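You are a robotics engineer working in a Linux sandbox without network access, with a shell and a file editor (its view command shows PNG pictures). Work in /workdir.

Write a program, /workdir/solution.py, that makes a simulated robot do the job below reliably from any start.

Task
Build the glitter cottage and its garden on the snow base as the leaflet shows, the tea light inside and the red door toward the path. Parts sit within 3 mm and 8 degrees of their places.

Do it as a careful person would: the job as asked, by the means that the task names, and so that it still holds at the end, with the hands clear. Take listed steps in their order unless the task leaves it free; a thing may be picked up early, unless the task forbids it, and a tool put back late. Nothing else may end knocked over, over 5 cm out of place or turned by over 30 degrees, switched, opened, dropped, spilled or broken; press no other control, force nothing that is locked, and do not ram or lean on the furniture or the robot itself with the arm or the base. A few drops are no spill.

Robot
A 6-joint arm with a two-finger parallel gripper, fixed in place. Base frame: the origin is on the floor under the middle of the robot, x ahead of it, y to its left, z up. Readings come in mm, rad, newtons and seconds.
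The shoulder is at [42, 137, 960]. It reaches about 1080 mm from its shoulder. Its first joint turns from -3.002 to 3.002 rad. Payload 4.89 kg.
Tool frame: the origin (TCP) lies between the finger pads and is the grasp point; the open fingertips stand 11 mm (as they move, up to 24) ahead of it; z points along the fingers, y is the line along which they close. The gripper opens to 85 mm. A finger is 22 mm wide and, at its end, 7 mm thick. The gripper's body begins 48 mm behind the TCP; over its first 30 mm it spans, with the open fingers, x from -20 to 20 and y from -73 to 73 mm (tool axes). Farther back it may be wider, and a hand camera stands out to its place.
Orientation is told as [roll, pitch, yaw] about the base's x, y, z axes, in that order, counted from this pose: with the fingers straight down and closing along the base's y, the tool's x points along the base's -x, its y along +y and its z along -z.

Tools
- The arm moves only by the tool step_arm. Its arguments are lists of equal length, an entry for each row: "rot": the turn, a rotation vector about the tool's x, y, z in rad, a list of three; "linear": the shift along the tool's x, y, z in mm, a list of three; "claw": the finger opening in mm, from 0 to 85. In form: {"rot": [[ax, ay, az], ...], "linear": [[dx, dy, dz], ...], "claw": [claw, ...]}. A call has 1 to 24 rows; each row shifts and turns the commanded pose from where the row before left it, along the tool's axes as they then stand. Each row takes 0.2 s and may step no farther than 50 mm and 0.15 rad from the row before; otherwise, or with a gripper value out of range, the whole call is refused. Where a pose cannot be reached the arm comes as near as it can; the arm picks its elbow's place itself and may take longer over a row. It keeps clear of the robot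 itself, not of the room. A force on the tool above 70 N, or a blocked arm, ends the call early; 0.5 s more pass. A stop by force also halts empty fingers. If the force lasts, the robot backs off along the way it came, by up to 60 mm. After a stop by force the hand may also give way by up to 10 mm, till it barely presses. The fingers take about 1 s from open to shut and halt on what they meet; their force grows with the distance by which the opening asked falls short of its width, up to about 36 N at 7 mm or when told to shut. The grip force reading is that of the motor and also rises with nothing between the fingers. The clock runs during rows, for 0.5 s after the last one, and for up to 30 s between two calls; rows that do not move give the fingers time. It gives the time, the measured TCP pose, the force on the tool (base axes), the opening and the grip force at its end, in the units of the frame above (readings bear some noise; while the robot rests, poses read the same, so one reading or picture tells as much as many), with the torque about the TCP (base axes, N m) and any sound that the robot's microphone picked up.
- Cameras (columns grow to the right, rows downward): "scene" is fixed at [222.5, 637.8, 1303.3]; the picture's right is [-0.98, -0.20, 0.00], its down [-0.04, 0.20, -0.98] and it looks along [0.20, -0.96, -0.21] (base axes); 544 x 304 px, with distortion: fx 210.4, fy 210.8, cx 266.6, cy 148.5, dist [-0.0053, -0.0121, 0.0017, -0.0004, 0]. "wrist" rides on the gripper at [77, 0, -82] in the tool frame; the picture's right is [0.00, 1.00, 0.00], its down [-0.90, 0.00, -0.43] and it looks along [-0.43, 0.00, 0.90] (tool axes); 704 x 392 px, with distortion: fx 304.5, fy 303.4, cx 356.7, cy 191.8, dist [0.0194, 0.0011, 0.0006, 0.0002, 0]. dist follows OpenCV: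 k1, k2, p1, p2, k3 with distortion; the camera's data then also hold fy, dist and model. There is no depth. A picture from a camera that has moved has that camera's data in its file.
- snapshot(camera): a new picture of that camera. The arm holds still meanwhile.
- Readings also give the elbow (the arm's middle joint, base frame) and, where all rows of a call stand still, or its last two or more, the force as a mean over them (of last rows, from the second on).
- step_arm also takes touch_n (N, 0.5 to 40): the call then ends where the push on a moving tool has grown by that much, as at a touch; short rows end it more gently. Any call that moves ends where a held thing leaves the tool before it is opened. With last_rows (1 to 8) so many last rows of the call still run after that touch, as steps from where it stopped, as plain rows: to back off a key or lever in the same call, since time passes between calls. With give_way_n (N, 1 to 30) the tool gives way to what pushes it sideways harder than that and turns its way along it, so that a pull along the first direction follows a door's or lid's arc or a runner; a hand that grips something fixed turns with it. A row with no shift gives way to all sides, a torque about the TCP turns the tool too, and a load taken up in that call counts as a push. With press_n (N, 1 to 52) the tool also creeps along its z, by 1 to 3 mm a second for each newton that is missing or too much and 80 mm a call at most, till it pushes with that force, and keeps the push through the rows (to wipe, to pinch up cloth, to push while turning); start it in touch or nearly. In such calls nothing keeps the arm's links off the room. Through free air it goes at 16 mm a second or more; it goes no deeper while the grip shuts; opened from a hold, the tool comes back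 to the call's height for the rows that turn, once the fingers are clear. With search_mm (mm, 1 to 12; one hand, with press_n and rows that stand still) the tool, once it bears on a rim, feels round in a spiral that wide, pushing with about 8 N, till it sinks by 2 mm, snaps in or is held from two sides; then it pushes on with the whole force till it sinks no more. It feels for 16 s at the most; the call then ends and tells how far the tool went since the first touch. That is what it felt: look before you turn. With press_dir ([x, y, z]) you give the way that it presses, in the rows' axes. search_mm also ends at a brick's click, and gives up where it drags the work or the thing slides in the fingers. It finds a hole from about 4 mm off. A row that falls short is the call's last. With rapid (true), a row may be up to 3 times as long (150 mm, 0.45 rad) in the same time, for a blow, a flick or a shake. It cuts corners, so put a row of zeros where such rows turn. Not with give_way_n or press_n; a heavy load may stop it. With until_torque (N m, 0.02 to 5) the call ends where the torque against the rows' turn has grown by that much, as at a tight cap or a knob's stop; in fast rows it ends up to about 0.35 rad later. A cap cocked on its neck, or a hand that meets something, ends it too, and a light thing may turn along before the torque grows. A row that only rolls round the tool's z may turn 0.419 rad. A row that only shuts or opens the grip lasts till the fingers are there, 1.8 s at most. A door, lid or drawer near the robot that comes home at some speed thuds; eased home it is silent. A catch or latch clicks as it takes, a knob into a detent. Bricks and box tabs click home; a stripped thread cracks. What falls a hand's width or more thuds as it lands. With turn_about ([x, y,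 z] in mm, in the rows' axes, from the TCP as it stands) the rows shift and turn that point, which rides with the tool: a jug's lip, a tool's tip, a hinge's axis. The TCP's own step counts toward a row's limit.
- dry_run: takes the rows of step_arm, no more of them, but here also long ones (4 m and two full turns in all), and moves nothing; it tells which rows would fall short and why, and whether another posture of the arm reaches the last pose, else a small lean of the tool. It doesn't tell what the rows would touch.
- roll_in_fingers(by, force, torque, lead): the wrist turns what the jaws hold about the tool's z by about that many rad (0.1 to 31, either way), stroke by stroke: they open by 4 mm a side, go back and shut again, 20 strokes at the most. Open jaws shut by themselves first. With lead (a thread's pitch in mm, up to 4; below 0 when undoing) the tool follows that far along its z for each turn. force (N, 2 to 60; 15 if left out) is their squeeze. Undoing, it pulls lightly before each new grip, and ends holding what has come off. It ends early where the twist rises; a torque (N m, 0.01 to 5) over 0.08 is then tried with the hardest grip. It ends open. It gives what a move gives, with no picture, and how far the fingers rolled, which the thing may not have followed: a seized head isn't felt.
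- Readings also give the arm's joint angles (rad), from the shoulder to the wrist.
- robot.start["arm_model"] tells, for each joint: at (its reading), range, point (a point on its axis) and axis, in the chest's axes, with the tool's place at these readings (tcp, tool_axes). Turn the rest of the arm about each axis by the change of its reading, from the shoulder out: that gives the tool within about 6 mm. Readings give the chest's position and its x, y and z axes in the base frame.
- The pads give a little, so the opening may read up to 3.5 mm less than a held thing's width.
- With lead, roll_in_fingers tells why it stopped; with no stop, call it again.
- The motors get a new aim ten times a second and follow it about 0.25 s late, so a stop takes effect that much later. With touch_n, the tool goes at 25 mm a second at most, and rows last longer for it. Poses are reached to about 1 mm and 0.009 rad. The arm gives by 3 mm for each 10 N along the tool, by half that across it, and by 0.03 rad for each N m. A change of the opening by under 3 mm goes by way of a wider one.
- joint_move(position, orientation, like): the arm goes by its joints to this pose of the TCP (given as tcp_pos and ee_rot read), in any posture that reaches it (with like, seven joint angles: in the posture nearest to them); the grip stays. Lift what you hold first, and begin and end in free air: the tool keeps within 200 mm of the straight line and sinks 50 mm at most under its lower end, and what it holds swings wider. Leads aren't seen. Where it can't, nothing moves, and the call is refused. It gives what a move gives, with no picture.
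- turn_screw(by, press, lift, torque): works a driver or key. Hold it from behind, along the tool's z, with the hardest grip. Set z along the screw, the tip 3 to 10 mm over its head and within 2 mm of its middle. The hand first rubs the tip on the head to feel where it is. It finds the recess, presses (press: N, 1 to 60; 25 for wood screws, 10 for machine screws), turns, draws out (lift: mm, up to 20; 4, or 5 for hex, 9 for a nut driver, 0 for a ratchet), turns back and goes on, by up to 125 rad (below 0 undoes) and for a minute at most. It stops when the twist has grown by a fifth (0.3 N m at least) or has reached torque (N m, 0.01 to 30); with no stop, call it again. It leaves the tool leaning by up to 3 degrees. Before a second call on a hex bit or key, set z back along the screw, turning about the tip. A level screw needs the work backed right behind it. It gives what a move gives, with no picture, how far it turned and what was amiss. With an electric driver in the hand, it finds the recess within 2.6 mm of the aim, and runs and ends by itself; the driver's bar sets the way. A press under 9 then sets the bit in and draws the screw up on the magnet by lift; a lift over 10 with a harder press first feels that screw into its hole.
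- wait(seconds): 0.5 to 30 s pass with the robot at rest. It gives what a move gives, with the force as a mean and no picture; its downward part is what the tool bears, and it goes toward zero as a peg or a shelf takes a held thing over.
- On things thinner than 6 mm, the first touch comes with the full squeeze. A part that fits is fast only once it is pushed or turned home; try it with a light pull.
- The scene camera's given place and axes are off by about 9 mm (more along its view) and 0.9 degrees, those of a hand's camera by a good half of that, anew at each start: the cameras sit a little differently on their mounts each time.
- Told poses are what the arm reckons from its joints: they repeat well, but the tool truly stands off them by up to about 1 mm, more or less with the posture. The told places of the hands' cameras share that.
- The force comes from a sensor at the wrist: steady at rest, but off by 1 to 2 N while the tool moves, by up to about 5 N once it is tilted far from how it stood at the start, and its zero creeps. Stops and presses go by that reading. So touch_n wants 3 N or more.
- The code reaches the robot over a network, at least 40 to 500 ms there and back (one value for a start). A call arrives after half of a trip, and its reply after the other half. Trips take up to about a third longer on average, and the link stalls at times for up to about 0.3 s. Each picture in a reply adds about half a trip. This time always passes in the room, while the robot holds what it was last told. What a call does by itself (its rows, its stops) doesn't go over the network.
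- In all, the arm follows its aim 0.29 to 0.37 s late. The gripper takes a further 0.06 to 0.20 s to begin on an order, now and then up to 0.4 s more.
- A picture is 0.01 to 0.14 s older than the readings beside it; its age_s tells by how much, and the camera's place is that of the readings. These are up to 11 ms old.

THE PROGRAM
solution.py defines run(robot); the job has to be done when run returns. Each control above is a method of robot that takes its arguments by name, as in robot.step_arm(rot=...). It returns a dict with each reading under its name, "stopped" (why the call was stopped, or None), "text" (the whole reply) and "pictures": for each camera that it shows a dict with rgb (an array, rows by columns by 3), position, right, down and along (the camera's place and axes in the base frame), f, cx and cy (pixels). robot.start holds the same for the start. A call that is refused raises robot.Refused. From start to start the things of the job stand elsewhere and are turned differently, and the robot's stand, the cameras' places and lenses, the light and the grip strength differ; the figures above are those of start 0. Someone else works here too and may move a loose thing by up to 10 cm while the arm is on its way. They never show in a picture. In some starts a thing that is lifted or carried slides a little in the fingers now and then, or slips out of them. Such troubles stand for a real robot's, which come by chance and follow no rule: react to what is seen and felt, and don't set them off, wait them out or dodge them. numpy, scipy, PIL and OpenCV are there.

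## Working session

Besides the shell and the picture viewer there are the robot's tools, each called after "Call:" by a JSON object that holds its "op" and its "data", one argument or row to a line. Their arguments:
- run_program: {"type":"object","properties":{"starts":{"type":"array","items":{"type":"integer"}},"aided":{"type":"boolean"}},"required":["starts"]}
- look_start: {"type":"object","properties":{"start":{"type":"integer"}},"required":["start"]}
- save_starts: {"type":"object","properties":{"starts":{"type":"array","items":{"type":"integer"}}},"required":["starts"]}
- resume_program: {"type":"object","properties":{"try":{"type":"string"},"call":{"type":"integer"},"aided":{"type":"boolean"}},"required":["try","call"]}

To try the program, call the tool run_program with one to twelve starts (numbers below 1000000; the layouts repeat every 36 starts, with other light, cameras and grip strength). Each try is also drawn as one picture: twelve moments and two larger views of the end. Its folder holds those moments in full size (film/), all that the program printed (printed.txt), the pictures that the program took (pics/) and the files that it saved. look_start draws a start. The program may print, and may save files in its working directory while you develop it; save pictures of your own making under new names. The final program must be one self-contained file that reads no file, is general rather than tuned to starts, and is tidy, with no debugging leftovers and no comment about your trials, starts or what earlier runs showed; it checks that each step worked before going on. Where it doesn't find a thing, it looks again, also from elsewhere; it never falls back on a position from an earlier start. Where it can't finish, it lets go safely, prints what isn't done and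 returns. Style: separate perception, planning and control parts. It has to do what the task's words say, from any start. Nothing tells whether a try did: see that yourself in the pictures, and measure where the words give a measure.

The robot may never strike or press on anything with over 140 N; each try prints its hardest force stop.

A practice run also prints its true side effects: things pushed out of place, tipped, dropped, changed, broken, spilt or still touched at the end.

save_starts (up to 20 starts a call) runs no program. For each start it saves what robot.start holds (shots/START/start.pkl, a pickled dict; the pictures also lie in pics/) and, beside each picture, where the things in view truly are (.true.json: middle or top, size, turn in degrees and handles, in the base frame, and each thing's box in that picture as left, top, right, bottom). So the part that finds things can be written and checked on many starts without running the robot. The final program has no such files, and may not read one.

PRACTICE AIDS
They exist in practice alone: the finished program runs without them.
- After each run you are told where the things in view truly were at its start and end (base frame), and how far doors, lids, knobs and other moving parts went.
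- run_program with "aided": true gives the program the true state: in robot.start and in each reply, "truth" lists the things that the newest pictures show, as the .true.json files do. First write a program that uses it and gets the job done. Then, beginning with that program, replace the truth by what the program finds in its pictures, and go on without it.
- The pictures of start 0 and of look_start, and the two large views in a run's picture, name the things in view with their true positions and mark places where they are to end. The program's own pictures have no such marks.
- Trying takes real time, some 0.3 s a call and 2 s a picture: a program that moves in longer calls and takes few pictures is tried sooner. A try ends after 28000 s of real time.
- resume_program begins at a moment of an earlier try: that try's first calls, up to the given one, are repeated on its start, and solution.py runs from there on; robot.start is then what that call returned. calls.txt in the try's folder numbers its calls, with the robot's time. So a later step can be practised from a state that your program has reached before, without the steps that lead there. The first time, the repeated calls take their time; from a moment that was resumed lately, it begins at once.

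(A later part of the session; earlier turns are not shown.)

Call:
{"op": "run_program", "data": {
  "starts": [3],
  "aided": true
}}

```text
start 3: the program ran to its end; ended at 223 s after 145 calls; force stops 3, the hardest at 113 N; side effects: none; picture: runs/005_start3/film.png
truly, at the start (base frame, mm): snow base middle [714.0, -151.0, 757.0], turned -88.0 degrees; door gable middle [728.0, 80.0, 805.0], turned -96.0 degrees; window gable middle [776.0, 76.0, 805.0], turned -96.0 degrees; side wall middle [644.0, 89.0, 784.0], turned -96.0 degrees; picket fence middle [555.0, 98.0, 773.0], turned -96.0 degrees; side wall middle [687.0, 84.0, 784.0], turned -96.0 degrees; picket fence middle [599.0, 93.0, 773.0], turned -96.0 degrees; snowy roof middle [666.0, -350.0, 785.0], turned -76.0 degrees; battery tea light middle [565.0, -302.0, 767.0], turned -44.0 degrees; green brush tree middle [794.0, -449.0, 783.0], turned -148.0 degrees; green brush tree middle [763.0, -298.0, 783.0], turned -90.0 degrees; cream brush tree middle [714.0, -471.0, 783.0], turned -83.0 degrees; toy snowman middle [554.0, -106.0, 777.0], turned -173.0 degrees; toy lantern post middle [539.0, -420.0, 782.0], turned -93.0 degrees; slotted drying rack middle [665.0, 87.0, 758.0], turned -96.0 degrees; cottage leaflet middle [909.0, -160.0, 883.0], turned -90.0 degrees
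truly, at the end (base frame, mm): snow base middle [714.0, -151.0, 757.0], turned -88.0 degrees; door gable middle [728.0, 80.0, 805.0], turned -96.0 degrees; window gable middle [776.0, 76.0, 805.0], turned -96.0 degrees; side wall middle [644.0, 89.0, 784.0], turned -96.0 degrees; picket fence middle [555.0, 98.0, 773.0], turned -96.0 degrees; side wall middle [687.0, 84.0, 784.0], turned -96.0 degrees; picket fence middle [599.0, 93.0, 773.0], turned -96.0 degrees; snowy roof middle [666.0, -350.0, 785.0], turned -76.0 degrees; battery tea light middle [565.0, -302.0, 767.0], turned -44.0 degrees; green brush tree middle [794.0, -449.0, 783.0], turned -148.0 degrees; green brush tree middle [763.0, -298.0, 783.0], turned -90.0 degrees; cream brush tree middle [714.0, -471.0, 783.0], turned -83.0 degrees; toy snowman middle [554.0, -106.0, 777.0], turned -173.0 degrees; toy lantern post middle [539.0, -420.0, 782.0], turned -93.0 degrees; cottage leaflet middle [924.0, -104.0, 883.0], turned -90.0 degrees; slotted drying rack middle [665.0, 87.0, 758.0], turned -96.0 degrees
-2.   4.9 -1.5] [-0.098 -0.546 -0.802] t 220.2 F [-4.3, 1.6, 0.9] op 0.0 []
go [8.7230e+02 2.0000e-01 1.0947e+03] err [-96.   64.4 -32.7] [-0.097 -0.547 -0.799] t 223.1 F [-0.2, -0.9, -0.4] op 85.2 []
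[{'name': 'snow base', 'centre': [714.0, -151.0, 757.0], 'size': [220.0, 160.0, 14.0], 'yaw': -88.0, 'tilt': 0, 'foot_top_z': [750.0, 764.0]}, {'name': 'door gable', 'centre': [728.0, 80.0, 805.0], 'size': [90.0, 5.0, 100.0], 'yaw': -96.0, 'tilt': 2, 'foot_top_z': [755.0, 855.0]}, {'name': 'window gable', 'centre': [776.0, 76.0, 805.0], 'size': [90.0, 3.0, 100.0], 'yaw': -96.0, 'tilt': 2, 'foot_top_z': [755.0, 855.0]}, {'name': 'side wall', 'centre': [644.0, 89.0, 784.0], 'size': [80.0, 3.0, 58.0], 'yaw': -96.0, 'tilt': 2, 'foot_top_z': [755.0, 813.0]}, {'name': 'picket fence', 'centre': [555.0, 98.0, 773.0], 'size': [70.0, 3.0, 36.0], 'yaw': -96.0, 'tilt': 0, 'foot_top_z': [755.0, 791.0]}, {'name': 'side wall', 'centre': [687.0, 84.0, 784.0], 'size': [80.0, 3.0, 58.0], 'yaw': -96.0, 'tilt': 2, 'foot_top_z': [755.0, 813.0]}, {'name': 'picket fence', 'centre': [599.0, 93.0, 773.0], 'size': [70.0, 3.0, 36.0], 'yaw': -96.0, 'tilt': 0, 'foot_top_z': [755.0, 791.0]}, {'name': 'snowy roof', 'centre': [666.0, -350.0, 785.0], 'size': [110.0, 92.0, 69.0], 'yaw': -76.0, 'tilt': 0, 'foot_top_z': [750.0, 819.0]}, {'name': 'battery tea light', 'centre': [565.0, -302.0, 767.0], 'size': [36.0, 36.0, 34.0], 'yaw': -44.0, 'tilt': 0, 'foot_top_z': [750.0, 784.0]}, {'name': 'green brush tree', 'centre': [794.0, -449.0, 783.0], 'size': [26.0, 26.0, 66.0], 'yaw': -148.0, 'tilt': 0, 'foot_top_z': [750.0, 816.0]}, {'name': 'green brush tree', 'centre': [763.0, -298.0, 783.0], 'size': [26.0, 26.0, 66.0], 'yaw': -90.0, 'tilt': 0, 'foot_top_z': [750.0, 816.0]}, {'name': 'cream brush tree', 'centre': [714.0, -471.0, 783.0], 'size': [26.0, 26.0, 66.0], 'yaw': -83.0, 'tilt': 0, 'foot_top_z': [750.0, 816.0]}, {'name': 'toy snowman', 'centre': [554.0, -106.0, 777.0], 'size': [27.0, 27.0, 54.0], 'yaw':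 -173.0, 'tilt': 0, 'foot_top_z': [750.0, 804.0]}, {'name': 'toy lantern post', 'centre': [539.0, -420.0, 782.0], 'size': [15.0, 15.0, 64.0], 'yaw': -93.0, 'tilt': 0, 'foot_top_z': [750.0, 814.0]}, {'name': 'cottage leaflet', 'centre': [924.0, -104.0, 883.0], 'size': [420.0, 193.0, 265.0], 'yaw': -90.0, 'tilt': 0, 'foot_top_z': [750.0, 1015.0]}, {'name': 'slotted drying rack', 'centre': [665.0, 87.0, 758.0], 'size': [100.0, 250.0, 16.0], 'yaw': -96.0, 'tilt': 0, 'foot_top_z': [750.0, 766.0]}]
```

```bash
cd /workdir && grep -n -B4 -A3 STOP runs/005_start3/printed.txt | cut -c1-330 | head -60
```

```text
63-go [645.   89.1 858.8] err [ 101.1 -561.7   14.5] [ 0.155 -0.034 -2.497] t 127.4 F [-0.1, 0.3, 0.3] op 85.2 []
64-go [725.   82.1 888.8] err [ -42.4 -583.5    5. ] [ 0.115 -0.057 -2.413] t 129.5 F [18.1, 33.4, -1.9] op 84.0 []
65-go [724.3  66.9 898. ] err [ -59.  -569.6    4.9] [ 0.154 -0.032 -2.494] t 132.4 F [0.3, -0.1, -0.2] op 85.2 []
66-go [664.2  79.  888.8] err [  57.  -555.    11.2] [ 0.158 -0.032 -2.499] t 135.3 F [-0.1, -0.2, -0.5] op 85.2 []
67:STOP stopped in row 2: the arm was blocked (forearm on something outside); the commanded pose is now the measured one
68-go [731.2  91.8 899. ] err [ -11.6 -553.8   -1. ] [ 0.201 -0.238 -2.49 ] t 137.4 F [-0.2, -0.3, -0.4] op 85.2 []
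69-go [731.2  91.8 900. ] err [ -11.6 -553.6   -0.7] [ 0.201 -0.238 -2.488] t 138.8 F [0.0, -0.1, -0.4] op 85.2 []
70-go [601.5 107.2 900. ] err [ 229.6 -503.8   13.4] [ 0.2   -0.238 -2.49 ] t 141.1 F [0.0, -0.2, -0.1] op 85.2 []
--
81-go [ 600.    0. 1000.] err [ 1.000e-01 -3.797e+02 -7.620e+01] [-0.077 -0.508 -0.779] t 171.3 F [-0.7, -0.4, -0.7] op 24.8 []
82-go [ 600.    0. 1000.] err [ 1.000e-01 -3.797e+02 -7.620e+01] [-0.077 -0.508 -0.779] t 174.0 F [-0.6, -0.4, -0.8] op 40.0 []
83-go [ 600.    0. 1000.] err [ 1.000e-01 -3.797e+02 -7.620e+01] [-0.077 -0.508 -0.779] t 176.7 F [-0.6, -0.2, -0.6] op 60.1 []
84-go [ 600.    0. 1000.] err [ 1.000e-01 -3.797e+02 -7.620e+01] [-0.077 -0.508 -0.779] t 180.0 F [-0.6, -0.1, -0.4] op 0.0 []
85:STOP stopped in row 7: the force on the tool passed its limit at 70 N (the readings are from after the stop); the commanded pose is now the measured one
86-go [ 590. -200.  800.] err [ -34.3 -317.   -23.3] [-0.071 -0.506 -0.778] t 182.0 F [-0.9, -1.1, -0.1] op 0.0 []
87:STOP stopped in row 2: the force on the tool changed by as much as was asked; the commanded pose now lies on the row's line, as far along as the tool got
88-go [ 590. -200.  765.] err [ -33.5 -316.7   11.5] [-0.071 -0.508 -0.776] t 183.1 F [-0.4, -0.5, 0.4] op 0.0 []
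89-clock: 183.1
90-tcp_pos: [556.5, -516.7, 776.5]
--
118-hardest press of base, trunk or arm so far: 57 N
119-stops so far: 2, the hardest at 70 N
120-go [ 823.3 -342.7  859.9] err [ 2.3  3.7 -2. ] [-0.071 -0.508 -0.776] t 212.2 F [-0.2, -0.6, -0.1] op 0.0 []
121-go [ 823.3 -342.7  979.9] err [-47.6  32.6 -17. ] [-0.071 -0.508 -0.776] t 214.1 F [-0.1, -0.6, -0.8] op 0.0 []
122:STOP stopped in row 10: the force on the tool passed its limit at 113 N (the readings are from after the stop); the commanded pose is now the measured one
123-go [580.  10. 900.] err [292.2  -3.  -27.8] [-0.102 -0.532 -0.806] t 217.0 F [-12.1, 5.5, 7.7] op 4.7 []
124:STOP stopped in row 3: the force on the tool passed its limit at 110 N (the readings are from after the stop); the commanded pose is now the measured one
125-go [580.  10. 779.] err [293.5  -4.   93.7] [-0.093 -0.544 -0.804] t 218.1 F [-13.4, 0.0, 8.7] op 7.1 []
126:STOP stopped in row 2: the force on the tool changed by as much as was asked; the commanded pose now lies on the row's line, as far along as the tool got
127-go [580.  50. 779.] err [292.3 -44.8  95.7] [-0.106 -0.549 -0.807] t 219.2 F [-6.2, -3.9, 3.8] op 0.0 []
128-clock: 219.2
129-tcp_pos: [872.3, 5.2, 874.7]
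```

View /workdir/runs/005_start3/film.png

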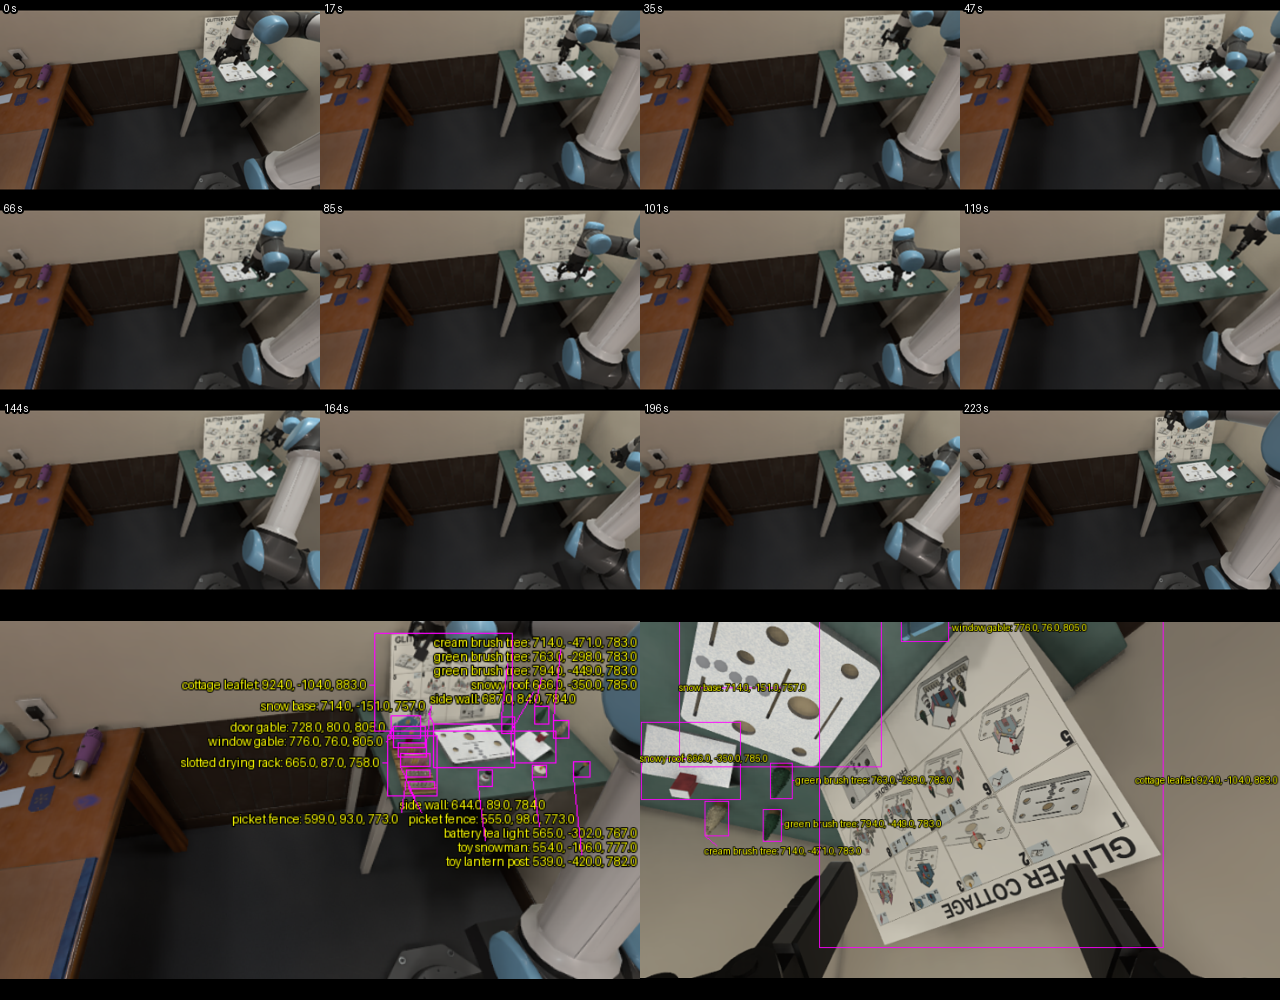

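```bash
cd /workdir && sed -n 1,50p runs/005_start3/printed.txt | cut -c1-130 | awk 'NR>26'; python3 - <<'E'
import pickle
L=pickle.load(open('runs/005_start3/log.pkl','rb'))
for n,r in L[:24]: print(n,r['arm']['joint angles'],r['arm']["joints allow a turn about the tool's z of"])
print(L[19][1]['arm']['text'])
E
```

```text
go [ 562.9 -106.   900. ] err [-0.7  1.1  0.3] [-0.005 -0.002  0.   ] t 58.1 F [-0.2, 0.0, 0.3] op 85.2 []
go [ 562.9 -106.   847.5] err [-0.7  0.7 -0.6] [-0.005 -0.002 -0.002] t 60.0 F [0.2, 0.5, 0.1] op 85.2 []
go [ 541.  -106.   846.8] err [-0.6  0.5 -0.1] [-0.002  0.    -0.004] t 62.3 F [-0.3, -0.5, -0.7] op 85.2 []
go [ 541. -106.  900.] err [-1.3  0.4  0.1] [-0.002  0.    -0.004] t 63.8 F [-0.9, -0.1, 0.0] op 85.2 []
go [551.4 -98.9 900. ] err [-0.2  0.9  0. ] [-0.005  0.003 -0.003] t 66.5 F [-0.3, -0.5, -0.1] op 85.2 []
go [551.4 -98.9 847.7] err [-0.9  0.8 -0.1] [-0.003 -0.001 -0.003] t 68.3 F [0.4, -0.6, 0.3] op 85.2 []
go [551.4 -98.9 900. ] err [-0.4  0.9 -0.4] [-0.003 -0.001 -0.003] t 69.8 F [-0.1, 0.3, 0.0] op 85.2 []
go [ 559.8 -101.1  900. ] err [-0.4  0.4  0. ] [ 0.001 -0.004 -0.005] t 72.5 F [-0.4, 0.1, -0.2] op 85.2 []
go [ 559.8 -101.1  847.7] err [-0.9  0.2  0.3] [ 0.    -0.003 -0.003] t 74.3 F [-0.3, 0.0, 0.7] op 85.2 []
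go [ 559.8 -101.1  900. ] err [-0.8  0.3  0.3] [-0.    -0.004 -0.003] t 75.8 F [0.1, 0.0, 0.0] op 85.2 []
go [ 551.4 -113.1  900. ] err [ 4.   5.9 -0.1] [ 0.    -0.008  1.531] t 78.4 F [0.1, 0.7, -0.2] op 85.2 []
go [ 551.4 -113.1  847.7] err [3.4 6.3 0.3] [ 0.    -0.008  1.533] t 80.3 F [-0.1, 0.4, 1.0] op 85.2 []
go [ 551.4 -113.1  900. ] err [ 3.   6.2 -0.2] [ 0.    -0.008  1.533] t 81.8 F [-0.6, -0.4, 0.1] op 85.2 []
go [ 549.9 -357.4  900. ] err [ 14.4 248.9   0.3] [-0.09  -0.047  1.704] t 82.8 F [-0.5, 0.4, 0.1] op 85.2 []
go [ 549.9 -357.4  843.8] err [ 19.5 247.3   0.4] [-0.09  -0.049  1.706] t 84.6 F [-0.3, 0.5, 0.4] op 85.2 []
go [ 549.9 -357.4  900. ] err [ 14.1 248.1   0.4] [-0.092 -0.05   1.704] t 86.1 F [0.0, -0.1, 0.4] op 85.2 []
go [ 547. -340.  900.] err [1.690e+01 2.299e+02 1.000e-01] [-0.126  0.003  2.742] t 87.2 F [-0.1, -0.1, -0.4] op 85.2 []
go [ 547.  -340.   836.8] err [ 21.8 228.9   0.3] [-0.126 -0.008  2.742] t 89.0 F [-0.7, 0.4, 1.0] op 85.2 []
go [ 550.  -331.6  836.8] err [1.830e+01 2.194e+02 2.000e-01] [ 0.124 -0.037 -2.837] t 90.3 F [-0.6, 0.1, 0.6] op 85.2 []
go [ 520.6 -420.   850.4] err [ 48.7 401.3  -1. ] [ 0.121 -0.03  -2.845] t 93.2 F [-0.3, 0.0, -0.1] op 85.2 []
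go [ 527.2 -405.9  850.4] err [ 40.7 376.   -1. ] [ 0.112 -0.043 -2.506] t 95.3 F [0.7, 0.6, 0.2] op 85.2 []
go [ 527.2 -405.9  900. ] err [ 35.4 375.7  -1.2] [ 0.114 -0.045 -2.505] t 96.8 F [0.2, -0.1, 0.2] op 85.2 []
go [ 625.9 -360.   900. ] err [-115.1  234.8   -4.7] [ 0.116 -0.04  -2.509] t 99.3 F [0.2, 0.0, 0.2] op 85.2 []
go [ 625.9 -360.   869.7] err [-112.9  234.7   -4.7] [ 0.116 -0.04  -2.511] t 100.9 F [0.1, -0.3, 0.4] op 85.2 []
base [-0.415, 0.602, 0.0, 1.518, 2.117, 1.574, -0.415] [3.491, -2.618]
base [-0.354, 0.876, 0.0, 1.011, 1.55, 1.696, -0.33] [3.316, -2.618]
base [-0.475, 0.496, 0.0, 1.815, 2.538, 1.459, -0.459] [3.491, -2.443]
base [-0.398, 0.578, 0.0, 1.559, 2.136, 1.581, -1.447] [4.363, -1.571]
base [-0.401, 0.555, 0.0, 1.63, 2.19, 1.578, -2.321] [5.236, -0.698]
base [-0.291, 0.565, 0.0, 1.798, 2.524, 1.782, -2.231] [5.236, -0.698]
base [-0.278, 0.614, 0.0, 1.422, 1.969, 1.834, -1.314] [4.363, -1.745]
base [-0.436, 0.454, 0.0, 1.548, 1.997, 1.573, -0.433] [3.491, -2.618]
base [-0.443, 0.593, 0.0, 1.532, 2.119, 1.567, 0.604] [2.443, -3.665]
base [-0.574, 0.667, 0.0, 1.48, 2.002, 1.347, 0.981] [1.92, -4.014]
base [-0.445, 0.538, 0.0, 1.574, 2.117, 1.562, 1.651] [1.396, -4.712]
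base [-0.445, 0.532, 0.0, 1.641, 2.18, 1.566, 2.524] [0.524, -5.585]
base [-0.539, 0.476, 0.0, 1.937, 2.616, 1.398, 2.447] [0.524, -5.411]
base [-0.347, 0.531, 0.0, 1.604, 2.19, 1.724, 1.22] [1.745, -4.189]
snowman [-0.468, 0.288, 0.0, 2.073, 2.358, 1.578, -0.466] [3.491, -2.443]
snowman [-0.588, 0.199, 0.0, 2.375, 2.862, 1.386, -0.557] [3.491, -2.443]
snowman [-0.374, 0.258, 0.0, 2.208, 2.639, 1.765, 0.834] [2.094, -3.84]
snowman [-0.36, 0.346, 0.0, 1.969, 2.189, 1.791, 2.101] [0.873, -5.061]
snowman [-0.473, 0.363, 0.0, 1.901, 2.012, 1.587, 3.056] [0.0, -6.109]
tea [-0.469, 0.398, 0.0, 1.859, 2.002, 1.578, 3.058] [0.0, -6.109]
tea [-0.476, 0.408, 0.0, 1.866, 2.018, 1.569, 3.058] [0.0, -6.109]
tea [-0.478, 0.408, 0.0, 1.866, 2.018, 1.569, 3.056] [0.0, -6.109]
lantern [-0.209, 0.408, 0.0, 1.836, 1.95, 1.765, 2.674] [0.349, -5.585]
lantern [-0.319, 0.405, 0.0, 1.822, 1.887, 1.581, 3.06] [0.0, -6.109]
clock: 84.6
tcp_pos: [569.4, -110.1, 844.2]
ee_rot: [-0.016, -0.253, 2.759]
contact_force: [-0.3, 0.5, 0.4]
mean force: [0.27, 0.16, -0.14]
torque: [-0.09, -0.03, 0.04]
opening: 85.2
finger_force: 0.0
joint angles: [-0.469, 0.398, 0.0, 1.859, 2.002, 1.578, 3.058]
elbow: [210.1, -67.9, 1352.0]
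joints allow a turn about the tool's z of: [0.0, -6.109]
chest position: [-0.2, 0.0, 960.0]
chest axes: [[1.0, 0.0, 0.0], [0.0, 1.0, 0.0], [0.0, 0.0, 1.0]]
```

```bash
cd /workdir && cat > dev/ortho.py <<'E'
import pickle,cv2,numpy as np
from scipy.spatial.transform import Rotation as Rot
def project(p,P):
    R=np.array([p['right'],p['down'],p['along']]); X=(P-p['position'])@R.T
    x=X[...,0]/X[...,2]; y=X[...,1]/X[...,2]; k1,k2,p1,p2,k3=p['dist']; r2=x*x+y*y; f=1+k1*r2+k2*r2*r2
    return np.stack([(x*f+2*p1*x*y+p2*(r2+2*x*x))*p['f']+p['cx'],(y*f+p1*(r2+2*y*y)+2*p2*x*y)*p['fy']+p['cy']],-1)
if __name__=='__main__':
    L=pickle.load(open('runs/005_start3/log.pkl','rb'))
    R0=np.diag([-1.,1,-1])
    for n,r in L[:19]:
        p=r['pictures']['wrist']; a=r['arm']; R=Rot.from_euler('xyz',a['ee_rot']).as_matrix()@R0
        print(np.round(R.T@(p['position']-a['tcp_pos']),2),np.round(R.T@p['along'],4),np.round(R.T@p['right'],4),p['age_s'])
    for s in range(6):
        d=pickle.load(open(f'shots/{s}/start.pkl','rb')); p=d['pictures']['wrist']; R=Rot.from_euler('xyz',d['ee_rot']).as_matrix()@R0
        print(s,np.round(R.T@(p['position']-d['tcp_pos']),2),np.round(R.T@p['along'],4),p['f'],p['fy'],p['cx'],p['cy'],p['dist'])
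    y=np.radians(-88); u,v=np.meshgrid(np.arange(-120,120,.25),np.arange(90,-90,-.25))
    P=np.stack([714+u*np.cos(y)-v*np.sin(y),-151+u*np.sin(y)+v*np.cos(y),764+0*u],-1)
    ims=[]
    for i in (1,12):
        p=L[i][1]['pictures']['wrist']; m=project(p,P).astype('f4')
        im=cv2.remap(p['rgb'][:,:,::-1],m[...,0],m[...,1],cv2.INTER_CUBIC)
        for k in range(-100,101,20):
            cv2.putText(im,str(k),((k+120)*4-10,15),0,.4,(0,255,255)); cv2.line(im,((k+120)*4,18),((k+120)*4,30),(0,255,255))
            cv2.putText(im,str(k),(0,(90-k)*4+4),0,.4,(0,255,255))
        ims.append(im)
    cv2.imwrite('view/a.png',np.hstack(ims))
E
python3 dev/ortho.py
```

```text
[ 77.1    0.29 -80.12] [-4.306e-01  8.000e-04  9.025e-01] [2.1e-03 1.0e+00 1.0e-04] 0.039
[ 76.81   0.63 -80.29] [-0.4307 -0.002   0.9026] [-3.0e-04  1.0e+00  2.1e-03] 0.019
[ 77.33   0.55 -80.12] [-4.311e-01 -8.000e-04  9.023e-01] [0.0014 1.     0.0015] 0.035
[ 76.62   0.09 -80.14] [-4.292e-01  6.000e-04  9.032e-01] [1.8e-03 1.0e+00 1.0e-04] 0.022
[ 76.49  -0.14 -79.96] [-0.4302  0.001   0.9027] [ 8.e-04  1.e+00 -7.e-04] 0.023
[ 75.95  -0.14 -80.42] [-4.289e-01  5.000e-04  9.034e-01] [-1.e-04  1.e+00 -6.e-04] 0.03
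[ 76.04  -0.09 -80.33] [-4.297e-01 -2.000e-04  9.030e-01] [1.1e-03 1.0e+00 6.0e-04] 0.028
[ 76.97   0.39 -80.16] [-4.315e-01 -2.000e-04  9.021e-01] [0.0016 1.     0.001 ] 0.035
[ 77.44   0.38 -80.31] [-4.318e-01 -1.000e-04  9.021e-01] [2.e-04 1.e+00 2.e-04] 0.032
[ 77.17   0.15 -80.08] [-4.315e-01  8.000e-04  9.022e-01] [ 1.6e-03  1.0e+00 -1.0e-04] 0.024
[ 77.05  -0.56 -79.96] [-0.4322  0.0012  0.9018] [ 1.4e-03  1.0e+00 -7.0e-04] 0.019
[ 76.75  -0.55 -80.41] [-0.4297  0.002   0.903 ] [ 0.0013  1.     -0.0016] 0.03
[ 76.39  -0.66 -80.29] [-0.4294  0.0017  0.9032] [ 0.001   1.     -0.0015] 0.048
[ 77.64   0.17 -80.25] [-4.307e-01  6.000e-04  9.024e-01] [-7.0e-04  1.0e+00 -1.1e-03] 0.023
[ 76.91   0.54 -80.42] [-4.303e-01 -1.000e-04  9.027e-01] [8.e-04 1.e+00 6.e-04] 0.021
[ 77.48   0.44 -80.23] [-4.302e-01 -1.000e-04  9.027e-01] [1.5e-03 1.0e+00 8.0e-04] 0.034
[ 77.9    0.09 -80.44] [-4.313e-01  1.000e-04  9.022e-01] [1.3e-03 1.0e+00 5.0e-04] 0.036
[ 77.86  -0.51 -80.35] [-0.4307  0.0013  0.9025] [ 1.0e-04  1.0e+00 -1.2e-03] 0.032
[ 76.96  -0.39 -80.12] [-0.4289  0.0014  0.9033] [ 9.000e-04  9.999e-01 -1.100e-03] 0.021
0 [ 76.6  -0.5 -80.2] [-0.4285  0.      0.9035] 304.5 303.4 356.7 191.8 [0.0194 0.0011 0.0006 0.0002 0.    ]
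1 [ 76.8  -0.6 -79.6] [-4.287e-01  8.000e-04  9.035e-01] 304.5 303.4 356.7 191.8 [0.0194 0.0011 0.0006 0.0002 0.    ]
2 [ 76.1   0.4 -79.7] [-4.295e-01  4.000e-04  9.031e-01] 304.5 303.4 356.7 191.8 [0.0194 0.0011 0.0006 0.0002 0.    ]
3 [ 77.    0.7 -80.6] [-4.304e-01 -8.000e-04  9.026e-01] 304.5 303.4 356.7 191.8 [0.0194 0.0011 0.0006 0.0002 0.    ]
4 [ 76.66  -0.3  -80.15] [-0.4309 -0.0021  0.9024] 304.5 303.4 356.7 191.8 [0.0194 0.0011 0.0006 0.0002 0.    ]
5 [ 76.7  -0.7 -79.7] [-0.4315 -0.0012  0.9022] 304.5 303.4 356.7 191.8 [0.0194 0.0011 0.0006 0.0002 0.    ]
```

View /workdir/view/a.png

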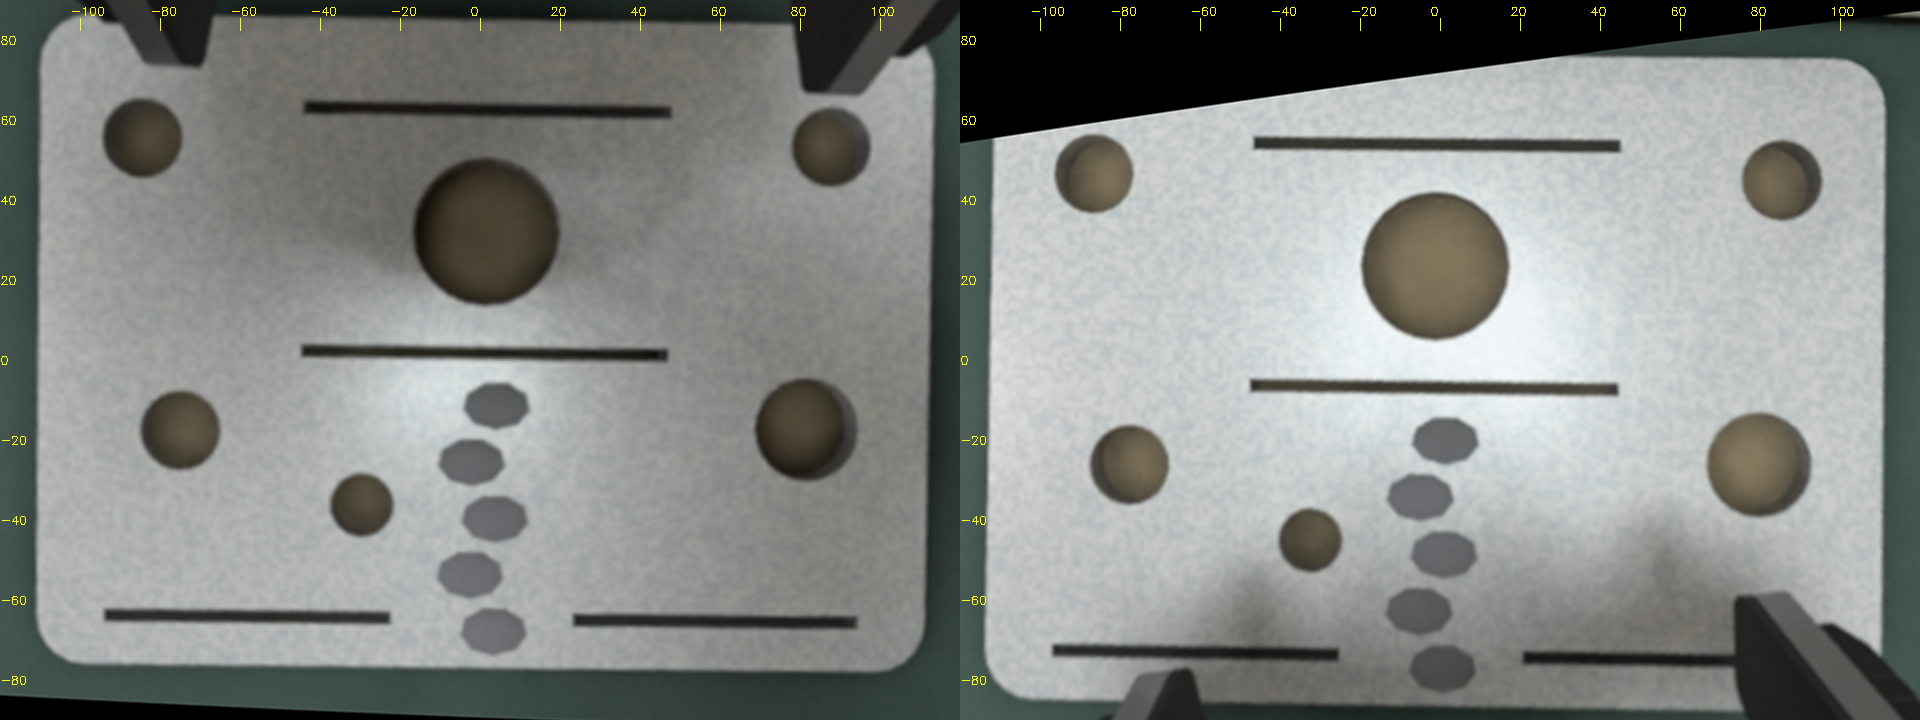

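```bash
cd /workdir && cat > dev/ba0.py <<'E'
import pickle,cv2,numpy as np,sys
sys.path.insert(0,'dev')
from scipy.spatial.transform import Rotation as Rot
from scipy.optimize import least_squares
from scipy.ndimage import map_coordinates
np.set_printoptions(precision=2,suppress=True,linewidth=170)
L=pickle.load(open('runs/005_start3/log.pkl','rb'))[:14]
def proj(p,X):
    x=X[...,0]/X[...,2]; y=X[...,1]/X[...,2]; k1,k2,p1,p2,k3=p['dist']; r2=x*x+y*y; f=1+k1*r2+k2*r2*r2
    return np.stack([(x*f+2*p1*x*y+p2*(r2+2*x*x))*p['f']+p['cx'],(y*f+p1*(r2+2*y*y)+2*p2*x*y)*p['fy']+p['cy']],-1)
circ=[(0,28,18),(-85,50,9.6),(85,50,9.6),(-76,-22,9.6),(80,-20,12.6),(-31,-40,7.6)]
slots=[(0,58,45.3,1.7),(0,-2,45.3,1.7),(-58,-68,35.3,1.7),(58,-68,35.3,1.7)]
stones=[(3,-15,8,5.6),(-3,-29,8,5.6),(3,-43,8,5.6),(-3,-57,8,5.6),(3,-71,8,5.6)]
g0=np.r_[np.ravel(circ),np.ravel(slots),np.ravel(stones),110,80]
def pts(g):
    P=[];N=[];K=[]
    for c in g[:18].reshape(-1,3):
        a=np.arange(32)*np.pi/16; n=np.c_[np.cos(a),np.sin(a)]; P.append(c[:2]+c[2]*n); N.append(n); K+=[0]*32
    for x,y,a,b in g[18:34].reshape(-1,4):
        t=np.linspace(-.9,.9,16)
        for s in(-1,1):
            P.append(np.c_[x+a*t,y+s*b+0*t]); N.append(np.tile([0,s],(16,1))); P.append(np.tile([x+s*a,y],(2,1))); N.append(np.tile([s,0],(2,1))); K+=[1]*18
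    for x,y,a,b in g[34:54].reshape(-1,4):
        t=np.arange(20)*np.pi/10+.1; P.append(np.c_[x+a*np.cos(t),y+b*np.sin(t)]); n=np.c_[np.cos(t)/a,np.sin(t)/b]; N.append(n/np.linalg.norm(n,axis=1)[:,None]); K+=[2]*20
    a,b=g[54:]; t=np.linspace(-.8,.8,20)
    for s in(-1,1):
        P.append(np.c_[a*t,s*b+0*t]); N.append(np.tile([0,-s],(20,1))); P.append(np.c_[s*a+0*t,b*t]); N.append(np.tile([-s,0],(20,1))); K+=[3]*40
    P=np.vstack(P);N=np.vstack(N)
    return np.c_[P,0*P[:,0]],np.c_[N,0*P[:,0]],np.array(K)
pics=[r['pictures']['wrist'] for n,r in L]
gam=float(sys.argv[1]) if len(sys.argv)>1 else 1
gr=[255*(p['rgb'].astype('f4').mean(2)/255)**gam for p in pics]
Rb=Rot.from_euler('z',-88.4,degrees=True).as_matrix(); tb=np.array([714,-151,764.])
Rc=[Rot.from_matrix(np.array([p['right'],p['down'],p['along']]).T).as_matrix() for p in pics]
poses=np.array([np.r_[Rot.from_matrix(R.T@Rb).as_rotvec(),R.T@(tb-p['position'])] for R,p in zip(Rc,pics)])
def pj(i,pose,P): return proj(pics[i],P@Rot.from_rotvec(pose[:3]).as_matrix().T+pose[3:])
def meas(i,pose,g,w,kinds):
    P,N,K=pts(g); u=pj(i,pose,P); T=np.cross(N,[0,0,1]); t=pj(i,pose,P+T*.1)-u; n=np.c_[t[:,1],-t[:,0]]; n/=np.linalg.norm(n,axis=1)[:,None]
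    n*=np.sign(((pj(i,pose,P+N*.1)-u)*n).sum(1))[:,None]
    s=np.arange(-w-1,w+1.01,.25); q=u[:,None]+s[None,:,None]*n[:,None]
    v=map_coordinates(gr[i],[q[...,1],q[...,0]],order=3,mode='nearest'); d=v[:,4:]-v[:,:-4]; s=s[2:-2]
    k=np.clip(d.argmax(1),1,len(s)-2); j=np.arange(len(k)); a,b,c=d[j,k-1],d[j,k],d[j,k+1]
    off=s[k]+.25*np.clip(.5*(a-c)/(a-2*b+c-1e-9),-1,1)
    ok=(b>8)&(u[:,0]>8)&(u[:,0]<696)&(u[:,1]>8)&((u[:,1]<258)|((u[:,0]>245)&(u[:,0]<458)&(u[:,1]<385)))&np.isin(K,kinds)&(abs(off)<w)
    return np.where(ok)[0],(u+off[:,None]*n)[ok],n[ok],K[ok]
g=g0.copy()
for i in range(len(pics)):
    for w,kinds in((16,[0,3]),(8,[0,3]),(4,[0,2,3]),(2,[0,1,2,3])):
        idx,m,n,K=meas(i,poses[i],g,w,kinds); P=pts(g)[0][idx]
        poses[i]=least_squares(lambda x:((pj(i,x,P)-m)*n).sum(1),poses[i],loss='cauchy',f_scale=w/4).x
bias=np.zeros(4)
for it in range(3):
    M=[meas(i,poses[i],g,2,[0,1,2,3]) for i in range(len(pics))]
    def res(x):
        g=x[:56];b=x[56:60];ps=x[60:].reshape(-1,6); P=pts(g)[0]
        r=[((pj(i,ps[i],P[idx])-m)*n).sum(1)+b[K] for i,(idx,m,n,K) in enumerate(M)]
        return np.concatenate(r+[100*np.array([g[0],g[1]-28,g[4]-g[7],g[6]-g[3]-170])])
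    o=least_squares(res,np.r_[g,bias,poses.ravel()],loss='cauchy',f_scale=.3,x_scale='jac',max_nfev=15); g=o.x[:56];bias=o.x[56:60];poses=o.x[60:].reshape(-1,6)
    print('mad',np.median(abs(o.fun)),len(o.fun))
print(g[:18].reshape(-1,3),g[18:34].reshape(-1,4),g[34:54].reshape(-1,4),g[54:],bias,sep='\n')
pickle.dump(poses,open('dev/poses.pkl','wb'))
R0=np.diag([-1.,1,-1])
for mode in('cam','tcp'):
    if mode=='cam': Rs=Rc; ts=[p['position'] for p in pics]; x0=np.zeros(6)
    else:
        Rs=[Rot.from_euler('xyz',r['arm']['ee_rot']).as_matrix()@R0 for n,r in L]; ts=[np.array(r['arm']['tcp_pos']) for n,r in L]
        x0=np.r_[Rot.from_matrix(Rs[0].T@Rc[0]).as_rotvec(),77,0,-80]
    def res(x):
        Rx=Rot.from_rotvec(x[:3]).as_matrix(); RB=Rot.from_rotvec(x[6:9]).as_matrix(); out=[]
        for R,t,ps in zip(Rs,ts,poses):
            Rp=R@Rx@Rot.from_rotvec(ps[:3]).as_matrix(); tp=t+R@(x[3:6]+Rx@ps[3:]*x[12])
            out.append(np.r_[tp-x[9:12],200*Rot.from_matrix(Rp@RB.T).as_rotvec()])
        return np.ravel(out)
    o=least_squares(res,np.r_[x0,0,0,-1.54,tb,1]); print(mode,np.degrees(o.x[:3]),o.x[3:6],np.degrees(o.x[6:9]),o.x[9:12],'%.4f'%o.x[12]); print(o.fun.reshape(-1,6) if mode=='cam' else '',o.fun.reshape(-1,6).std(0))
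E
time python3 dev/ba0.py 1; python3 dev/ba0.py 2.2 | head -21
```

```text
mad 0.07084476632918577 6600
mad 0.07031491212509883 6643
mad 0.07065549135660293 6643
[[  0.    28.    18.34]
 [-84.99  49.99   9.88]
 [ 85.01  49.99   9.9 ]
 [-74.98 -22.03   9.87]
 [ 80.   -20.    12.89]
 [-29.99 -40.02   7.88]]
[[  0.02  58.01  45.49   1.67]
 [  0.02  -2.01  45.49   1.67]
 [-58.   -68.02  35.51   1.69]
 [ 58.02 -68.01  35.48   1.68]]
[[  3.03 -15.02   8.09   5.75]
 [ -3.01 -29.01   8.1    5.79]
 [  3.   -43.01   8.08   5.8 ]
 [ -3.   -57.01   8.07   5.79]
 [  3.01 -71.04   8.08   5.79]]
[109.98  79.98]
[-0.32 -0.42 -0.16 -0.45]
cam [ 0.44 -0.3  -0.36] [ 2.47 -3.37  3.18] [ -0.06  -0.03 -88.39] [ 713.59 -150.46  762.54] 0.9996
[[-0.17 -0.04 -0.01 -0.02 -0.05 -0.01]
 [-0.16 -0.16  0.12  0.   -0.14 -0.  ]
 [-0.02  0.09  0.02  0.06 -0.04  0.05]
 [-0.21 -0.02 -0.08 -0.05  0.12  0.04]
 [-0.02 -0.   -0.07 -0.07 -0.04 -0.03]
 [-0.01  0.15 -0.16  0.04  0.09  0.04]
 [ 0.25 -0.08 -0.02 -0.02 -0.05 -0.01]
 [ 0.09 -0.16 -0.01 -0.01  0.03 -0.03]
 [ 0.14  0.   -0.05  0.09 -0.04 -0.05]
 [ 0.21  0.12  0.14 -0.1  -0.01  0.02]
 [-0.13 -0.17 -0.02 -0.01 -0.02 -0.03]
 [-0.14 -0.01  0.06 -0.04 -0.07  0.07]
 [-0.06  0.15  0.01 -0.03  0.05  0.02]
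 [ 0.25  0.15  0.08  0.16  0.18 -0.09]] [0.15 0.11 0.08 0.07 0.08 0.04]
tcp [-19.36 -19.92  88.18] [ 78.59   2.49 -77.08] [ -0.02   0.04 -88.47] [ 713.59 -150.75  763.68] 1.0000
 [0.11 0.08 0.12 0.14 0.15 0.14]
mad 0.07245991181159404 6555
mad 0.07200717651083477 6643
mad 0.07201866818191072 6643
[[ -0.    28.    18.37]
 [-84.99  50.     9.9 ]
 [ 85.01  50.     9.91]
 [-74.98 -22.01   9.91]
 [ 79.99 -20.    12.89]
 [-29.98 -40.     7.93]]
[[  0.02  58.01  45.47   1.66]
 [  0.02  -2.    45.48   1.66]
 [-57.99 -68.    35.5    1.68]
 [ 58.01 -67.99  35.45   1.67]]
[[  3.05 -15.     8.14   5.79]
 [ -2.98 -28.99   8.13   5.82]
 [  3.02 -42.99   8.11   5.82]
 [ -2.97 -56.99   8.09   5.81]
 [  3.04 -71.02   8.1    5.81]]
[110.01  80.  ]
[-0.    0.06 -0.   -0.02]
cam [ 0.45 -0.3  -0.37] [ 2.48 -3.33  3.1 ] [ -0.07  -0.04 -88.37] [ 713.58 -150.44  762.55] 1.0002
real	0m8.226s
user	0m12.424s
sys	0m0.200s
```

```bash
cd /workdir && mkdir -p src && cat > src/00_head.py <<'E'
"""Builds the glitter cottage and its garden on the snow base.

The file runs from the bottom up: geometry and the kit's measures, perception,
planning, control, and last the job itself. Lengths are in mm, angles in rad.
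"""
import itertools
from dataclasses import dataclass, field

import cv2
import numpy as np
from scipy import ndimage
from scipy.optimize import least_squares
from scipy.spatial.transform import Rotation


# =============================================================================
# Geometry
# =============================================================================

UP = np.array([0.0, 0.0, 1.0])
FINGERS_DOWN = np.diag([-1.0, 1.0, -1.0])


class Trouble(Exception):
    """A step did not work out."""


def frame(position=(0, 0, 0), rotation=None):
    """A pose as a 4 x 4 matrix."""
    pose = np.eye(4)
    pose[:3, 3] = position
    if rotation is not None:
        pose[:3, :3] = rotation
    return pose


def turn(vector):
    return Rotation.from_rotvec(vector).as_matrix()


def turn_vector(rotation):
    return Rotation.from_matrix(rotation).as_rotvec()


def upright(x, y, z, yaw=0.0):
    return frame((x, y, z), turn(UP * yaw))


def nudge(six):
    """The pose made of a shift and a rotation vector."""
    return frame(six[:3], turn(six[3:]))


def as_six(pose):
    return np.r_[pose[:3, 3], turn_vector(pose[:3, :3])]


def inverse(pose):
    return frame(-pose[:3, :3].T @ pose[:3, 3], pose[:3, :3].T)


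def apply(pose, points):
    return np.asarray(points, float) @ pose[:3, :3].T + pose[:3, 3]


def shifted(pose, shift):
    return frame(pose[:3, 3] + shift, pose[:3, :3])


def raised(pose, height):
    return shifted(pose, UP * height)


def yaw_of(pose):
    return np.arctan2(pose[1, 0], pose[0, 0])


def lean_of(pose):
    return np.arccos(np.clip(pose[2, 2], -1, 1))


def heading(angle):
    return np.array([np.cos(angle), np.sin(angle), 0.0])


def wrap(angle, period=2 * np.pi):
    return (angle + period / 2) % period - period / 2


def norm(vectors):
    return np.linalg.norm(vectors, axis=-1)


def unit(vectors):
    return vectors / np.maximum(norm(vectors), 1e-9)[..., None]


def gap_between(a, b):
    """Distance and angle between two poses."""
    return norm(a[:3, 3] - b[:3, 3]), norm(turn_vector(a[:3, :3].T @ b[:3, :3]))


def blend(a, b, share):
    rotation = a[:3, :3] @ turn(share * turn_vector(a[:3, :3].T @ b[:3, :3]))
    return frame(a[:3, 3] + share * (b[:3, 3] - a[:3, 3]), rotation)


def line_of_poses(a, b, step=40.0, turn_step=0.12):
    """Poses from just after a up to b, on a straight line."""
    distance, angle = gap_between(a, b)
    count = max(1, int(np.ceil(max(distance / step, angle / turn_step))))
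    return [blend(a, b, (i + 1) / count) for i in range(count)]


def hand_rotation(yaw, pitch=0.0):
    """Fingers down, the camera looking toward yaw; pitch swings the fingers that way too."""
    return turn(UP * yaw) @ turn([0, -pitch, 0]) @ FINGERS_DOWN


def told_pose(reply):
    return frame(reply["tcp_pos"], Rotation.from_euler("xyz", reply["ee_rot"]).as_matrix() @ FINGERS_DOWN)

E
cat > src/50_kin.py <<'E'

# =============================================================================
# Planning
# =============================================================================

class Kinematics:
    """Closed-form kinematics of the six-joint arm, elbow up, from the robot's own model."""

    def __init__(self, start):
        model = start["arm_model"]
        points = np.array(model["point"]) + start["chest position"]
        lateral = heading(model["at"][0] + np.pi / 2)
        flat = points - np.outer((points - points[0]) @ lateral, lateral)
        self.origin = points[0]
        self.upper_arm = norm(flat[3] - flat[1])
        self.forearm = norm(flat[4] - flat[3])
        self.wrist_link = norm(flat[6] - flat[5] - np.array(model["axis"][6]) * (
            (flat[6] - flat[5]) @ model["axis"][6]))
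        self.tool_length = (np.array(model["tcp"]) - model["point"][5]) @ model["axis"][6]
        self.side_offset = (points[5] - points[0]) @ lateral
        self.limits = np.array(model["range"])[[0, 1, 3, 4, 5, 6]]

    def solve(self, poses):
        """For a stack of tool poses: joint angles, spare reach, and points along the arm."""
        poses = np.asarray(poses).reshape(-1, 4, 4)
        tool_x, tool_z = poses[:, :3, 0], poses[:, :3, 2]
        centre = poses[:, :3, 3] - self.tool_length * tool_z - self.origin
        radius = np.maximum(norm(centre[:, :2]), self.side_offset + 1)
        pan = np.arctan2(centre[:, 1], centre[:, 0]) - np.arcsin(self.side_offset / radius)
        radial = np.stack([np.cos(pan), np.sin(pan), 0 * pan], 1)
        lateral = np.cross(UP, radial)
        link = unit(np.cross(tool_z, lateral))
        wrist = centre - self.wrist_link * link - self.side_offset * lateral
        out, up = (wrist * radial).sum(1), wrist[:, 2]
        span = np.hypot(out, up)
        a, b = self.upper_arm, self.forearm
        bend = np.arccos(np.clip((span ** 2 - a * a - b * b) / (2 * a * b), -1, 1))
        lift = np.arctan2(out, up) - np.arctan2(b * np.sin(bend), a + b * np.cos(bend))
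        pitch = lift + bend + np.arctan2(link[:, 2], (link * radial).sum(1))
        swing = np.arccos(np.clip(-(tool_z * lateral).sum(1), -1, 1))
        roll = np.arctan2((tool_x * np.cross(link, tool_z)).sum(1), -(tool_x * link).sum(1))
        joints = np.stack([pan, lift, bend, pitch, swing, roll], 1)
        elbow = a * (np.sin(lift)[:, None] * radial + np.cos(lift)[:, None] * UP)
        links = dict(elbow=elbow + self.origin, wrist=wrist + self.origin, centre=centre + self.origin,
                     lateral=lateral, link=link)
        return joints, a + b - span, links

    def rotation(self, joints):
        pan, lift, bend, pitch, swing, roll = joints
        return (turn(UP * pan) @ turn([0, lift + bend - pitch, 0]) @ turn([swing - np.pi / 2, 0, 0])
                @ FINGERS_DOWN @ turn(UP * roll))

    def reachable(self, poses, spare=6.0):
        joints, reach, _ = self.solve(poses)
        inside = (joints > self.limits[:, 0] + 0.06) & (joints < self.limits[:, 1] - 0.06)
        return inside.all(1) & (reach > spare)

    def sweep(self, a, b, step=40.0):
        """Poses from just after a up to b that turn the wrist the way its joints allow."""
        (first, last), _, links = self.solve([a, b])
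        count = max(norm(b[:3, 3] - a[:3, 3]) / step, norm(np.diff(links["centre"], axis=0))[0] / step,
                    abs(last - first)[3:].sum() / 0.12, gap_between(a, b)[1] / 0.12, 1)
        poses = []
        for share in np.linspace(0, 1, int(np.ceil(count)) + 1)[1:-1]:
            rotation = self.rotation(first + share * (last - first))
            position = links["centre"].T @ [1 - share, share] + self.tool_length * rotation[:, 2]
            position[2] = a[2, 3] + share * (b[2, 3] - a[2, 3])
            poses.append(frame(position, rotation))
        return poses + [b]

E
cat > dev/tk.py <<'E'
import pickle
exec(open('src/00_head.py').read()); exec(open('src/50_kin.py').read())
np.set_printoptions(precision=3,suppress=True,linewidth=170)
for s in (0,1,3,22):
    k=Kinematics(pickle.load(open(f'shots/{s}/start.pkl','rb'))); print({a:b for a,b in vars(k).items() if a!='limits'})
k=Kinematics(pickle.load(open(f'shots/3/start.pkl','rb')))
L=pickle.load(open('runs/005_start3/log.pkl','rb'))
for n,r in L[:22:2]:
    a=r['arm']; T=told_pose(a); q,sp,l=k.solve(T); print(q[0]-np.array(a['joint angles'])[[0,1,3,4,5,6]],sp,turn_vector(k.rotation(q[0]).T@T[:3,:3]),l['elbow'][0]-a['elbow'])
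E
python3 dev/tk.py
```

```text
{'origin': array([ 60.1,   0.1, 960.2]), 'upper_arm': np.float64(424.965270155395), 'forearm': np.float64(392.0087850361542), 'wrist_link': np.float64(100.01030316165763), 'tool_length': np.float64(242.05181), 'side_offset': np.float64(133.9702317630955)}
{'origin': array([ 60.1,   0.1, 959.9]), 'upper_arm': np.float64(425.0181513944939), 'forearm': np.float64(392.0006885297724), 'wrist_link': np.float64(100.00692920662678), 'tool_length': np.float64(242.05303999999998), 'side_offset': np.float64(134.0499987732016)}
{'origin': array([ 59.8,   0. , 960. ]), 'upper_arm': np.float64(424.981700010898), 'forearm': np.float64(391.98343031147596), 'wrist_link': np.float64(100.04057565002044), 'tool_length': np.float64(242.03373000000002), 'side_offset': np.float64(133.95014257829064)}
{'origin': array([ 60.1,   0. , 959.9]), 'upper_arm': np.float64(424.97147799796505), 'forearm': np.float64(391.973939515587), 'wrist_link': np.float64(99.95299480063369), 'tool_length': np.float64(242.0972), 'side_offset': np.float64(133.9953911011961)}
[-0.001  0.001  0.     0.    -0.007  0.001] [223.931] [0. 0. 0.] [-2.78  -6.181  0.15 ]
[ 0.    -0.    -0.    -0.002  0.223 -0.001] [313.24] [ 0. -0.  0.] [-3.243 -6.401 -0.305]
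[-0.    -0.001  0.001  0.002 -0.015 -0.001] [256.33] [-0. -0.  0.] [-3.216 -6.41   0.359]
[-0.     0.     0.001 -0.    -0.527  0.001] [197.851] [-0.  0. -0.] [-1.824 -6.21   0.238]
[-0.001  0.002 -0.    -0.001  0.007 -0.001] [227.644] [-0. -0. -0.] [-3.138 -6.182  0.018]
[ 0.001  0.001 -0.    -0.001  0.02   0.001] [239.672] [ 0. -0.  0.] [-3.303 -6.731 -0.332]
[-0.     0.    -0.001 -0.001  0.345  0.   ] [352.894] [ 0. -0.  0.] [-3.898 -5.891 -0.43 ]
[ 0.001 -0.     0.     0.    -0.014  0.001] [399.994] [ 0. -0. -0.] [-3.612 -6.291 -0.563]
[ 0.001  0.001  0.001  0.001 -0.387  0.001] [448.367] [-0. -0.  0.] [-2.812 -6.778 -0.001]
[ 0.    -0.    -0.001 -0.001 -0.031  0.001] [340.909] [-0. -0. -0.] [-2.944 -6.687  0.324]
[ 0.     0.001 -0.001 -0.     0.004  0.   ] [329.577] [-0.  0.  0.] [-3.042 -6.354 -0.089]
```

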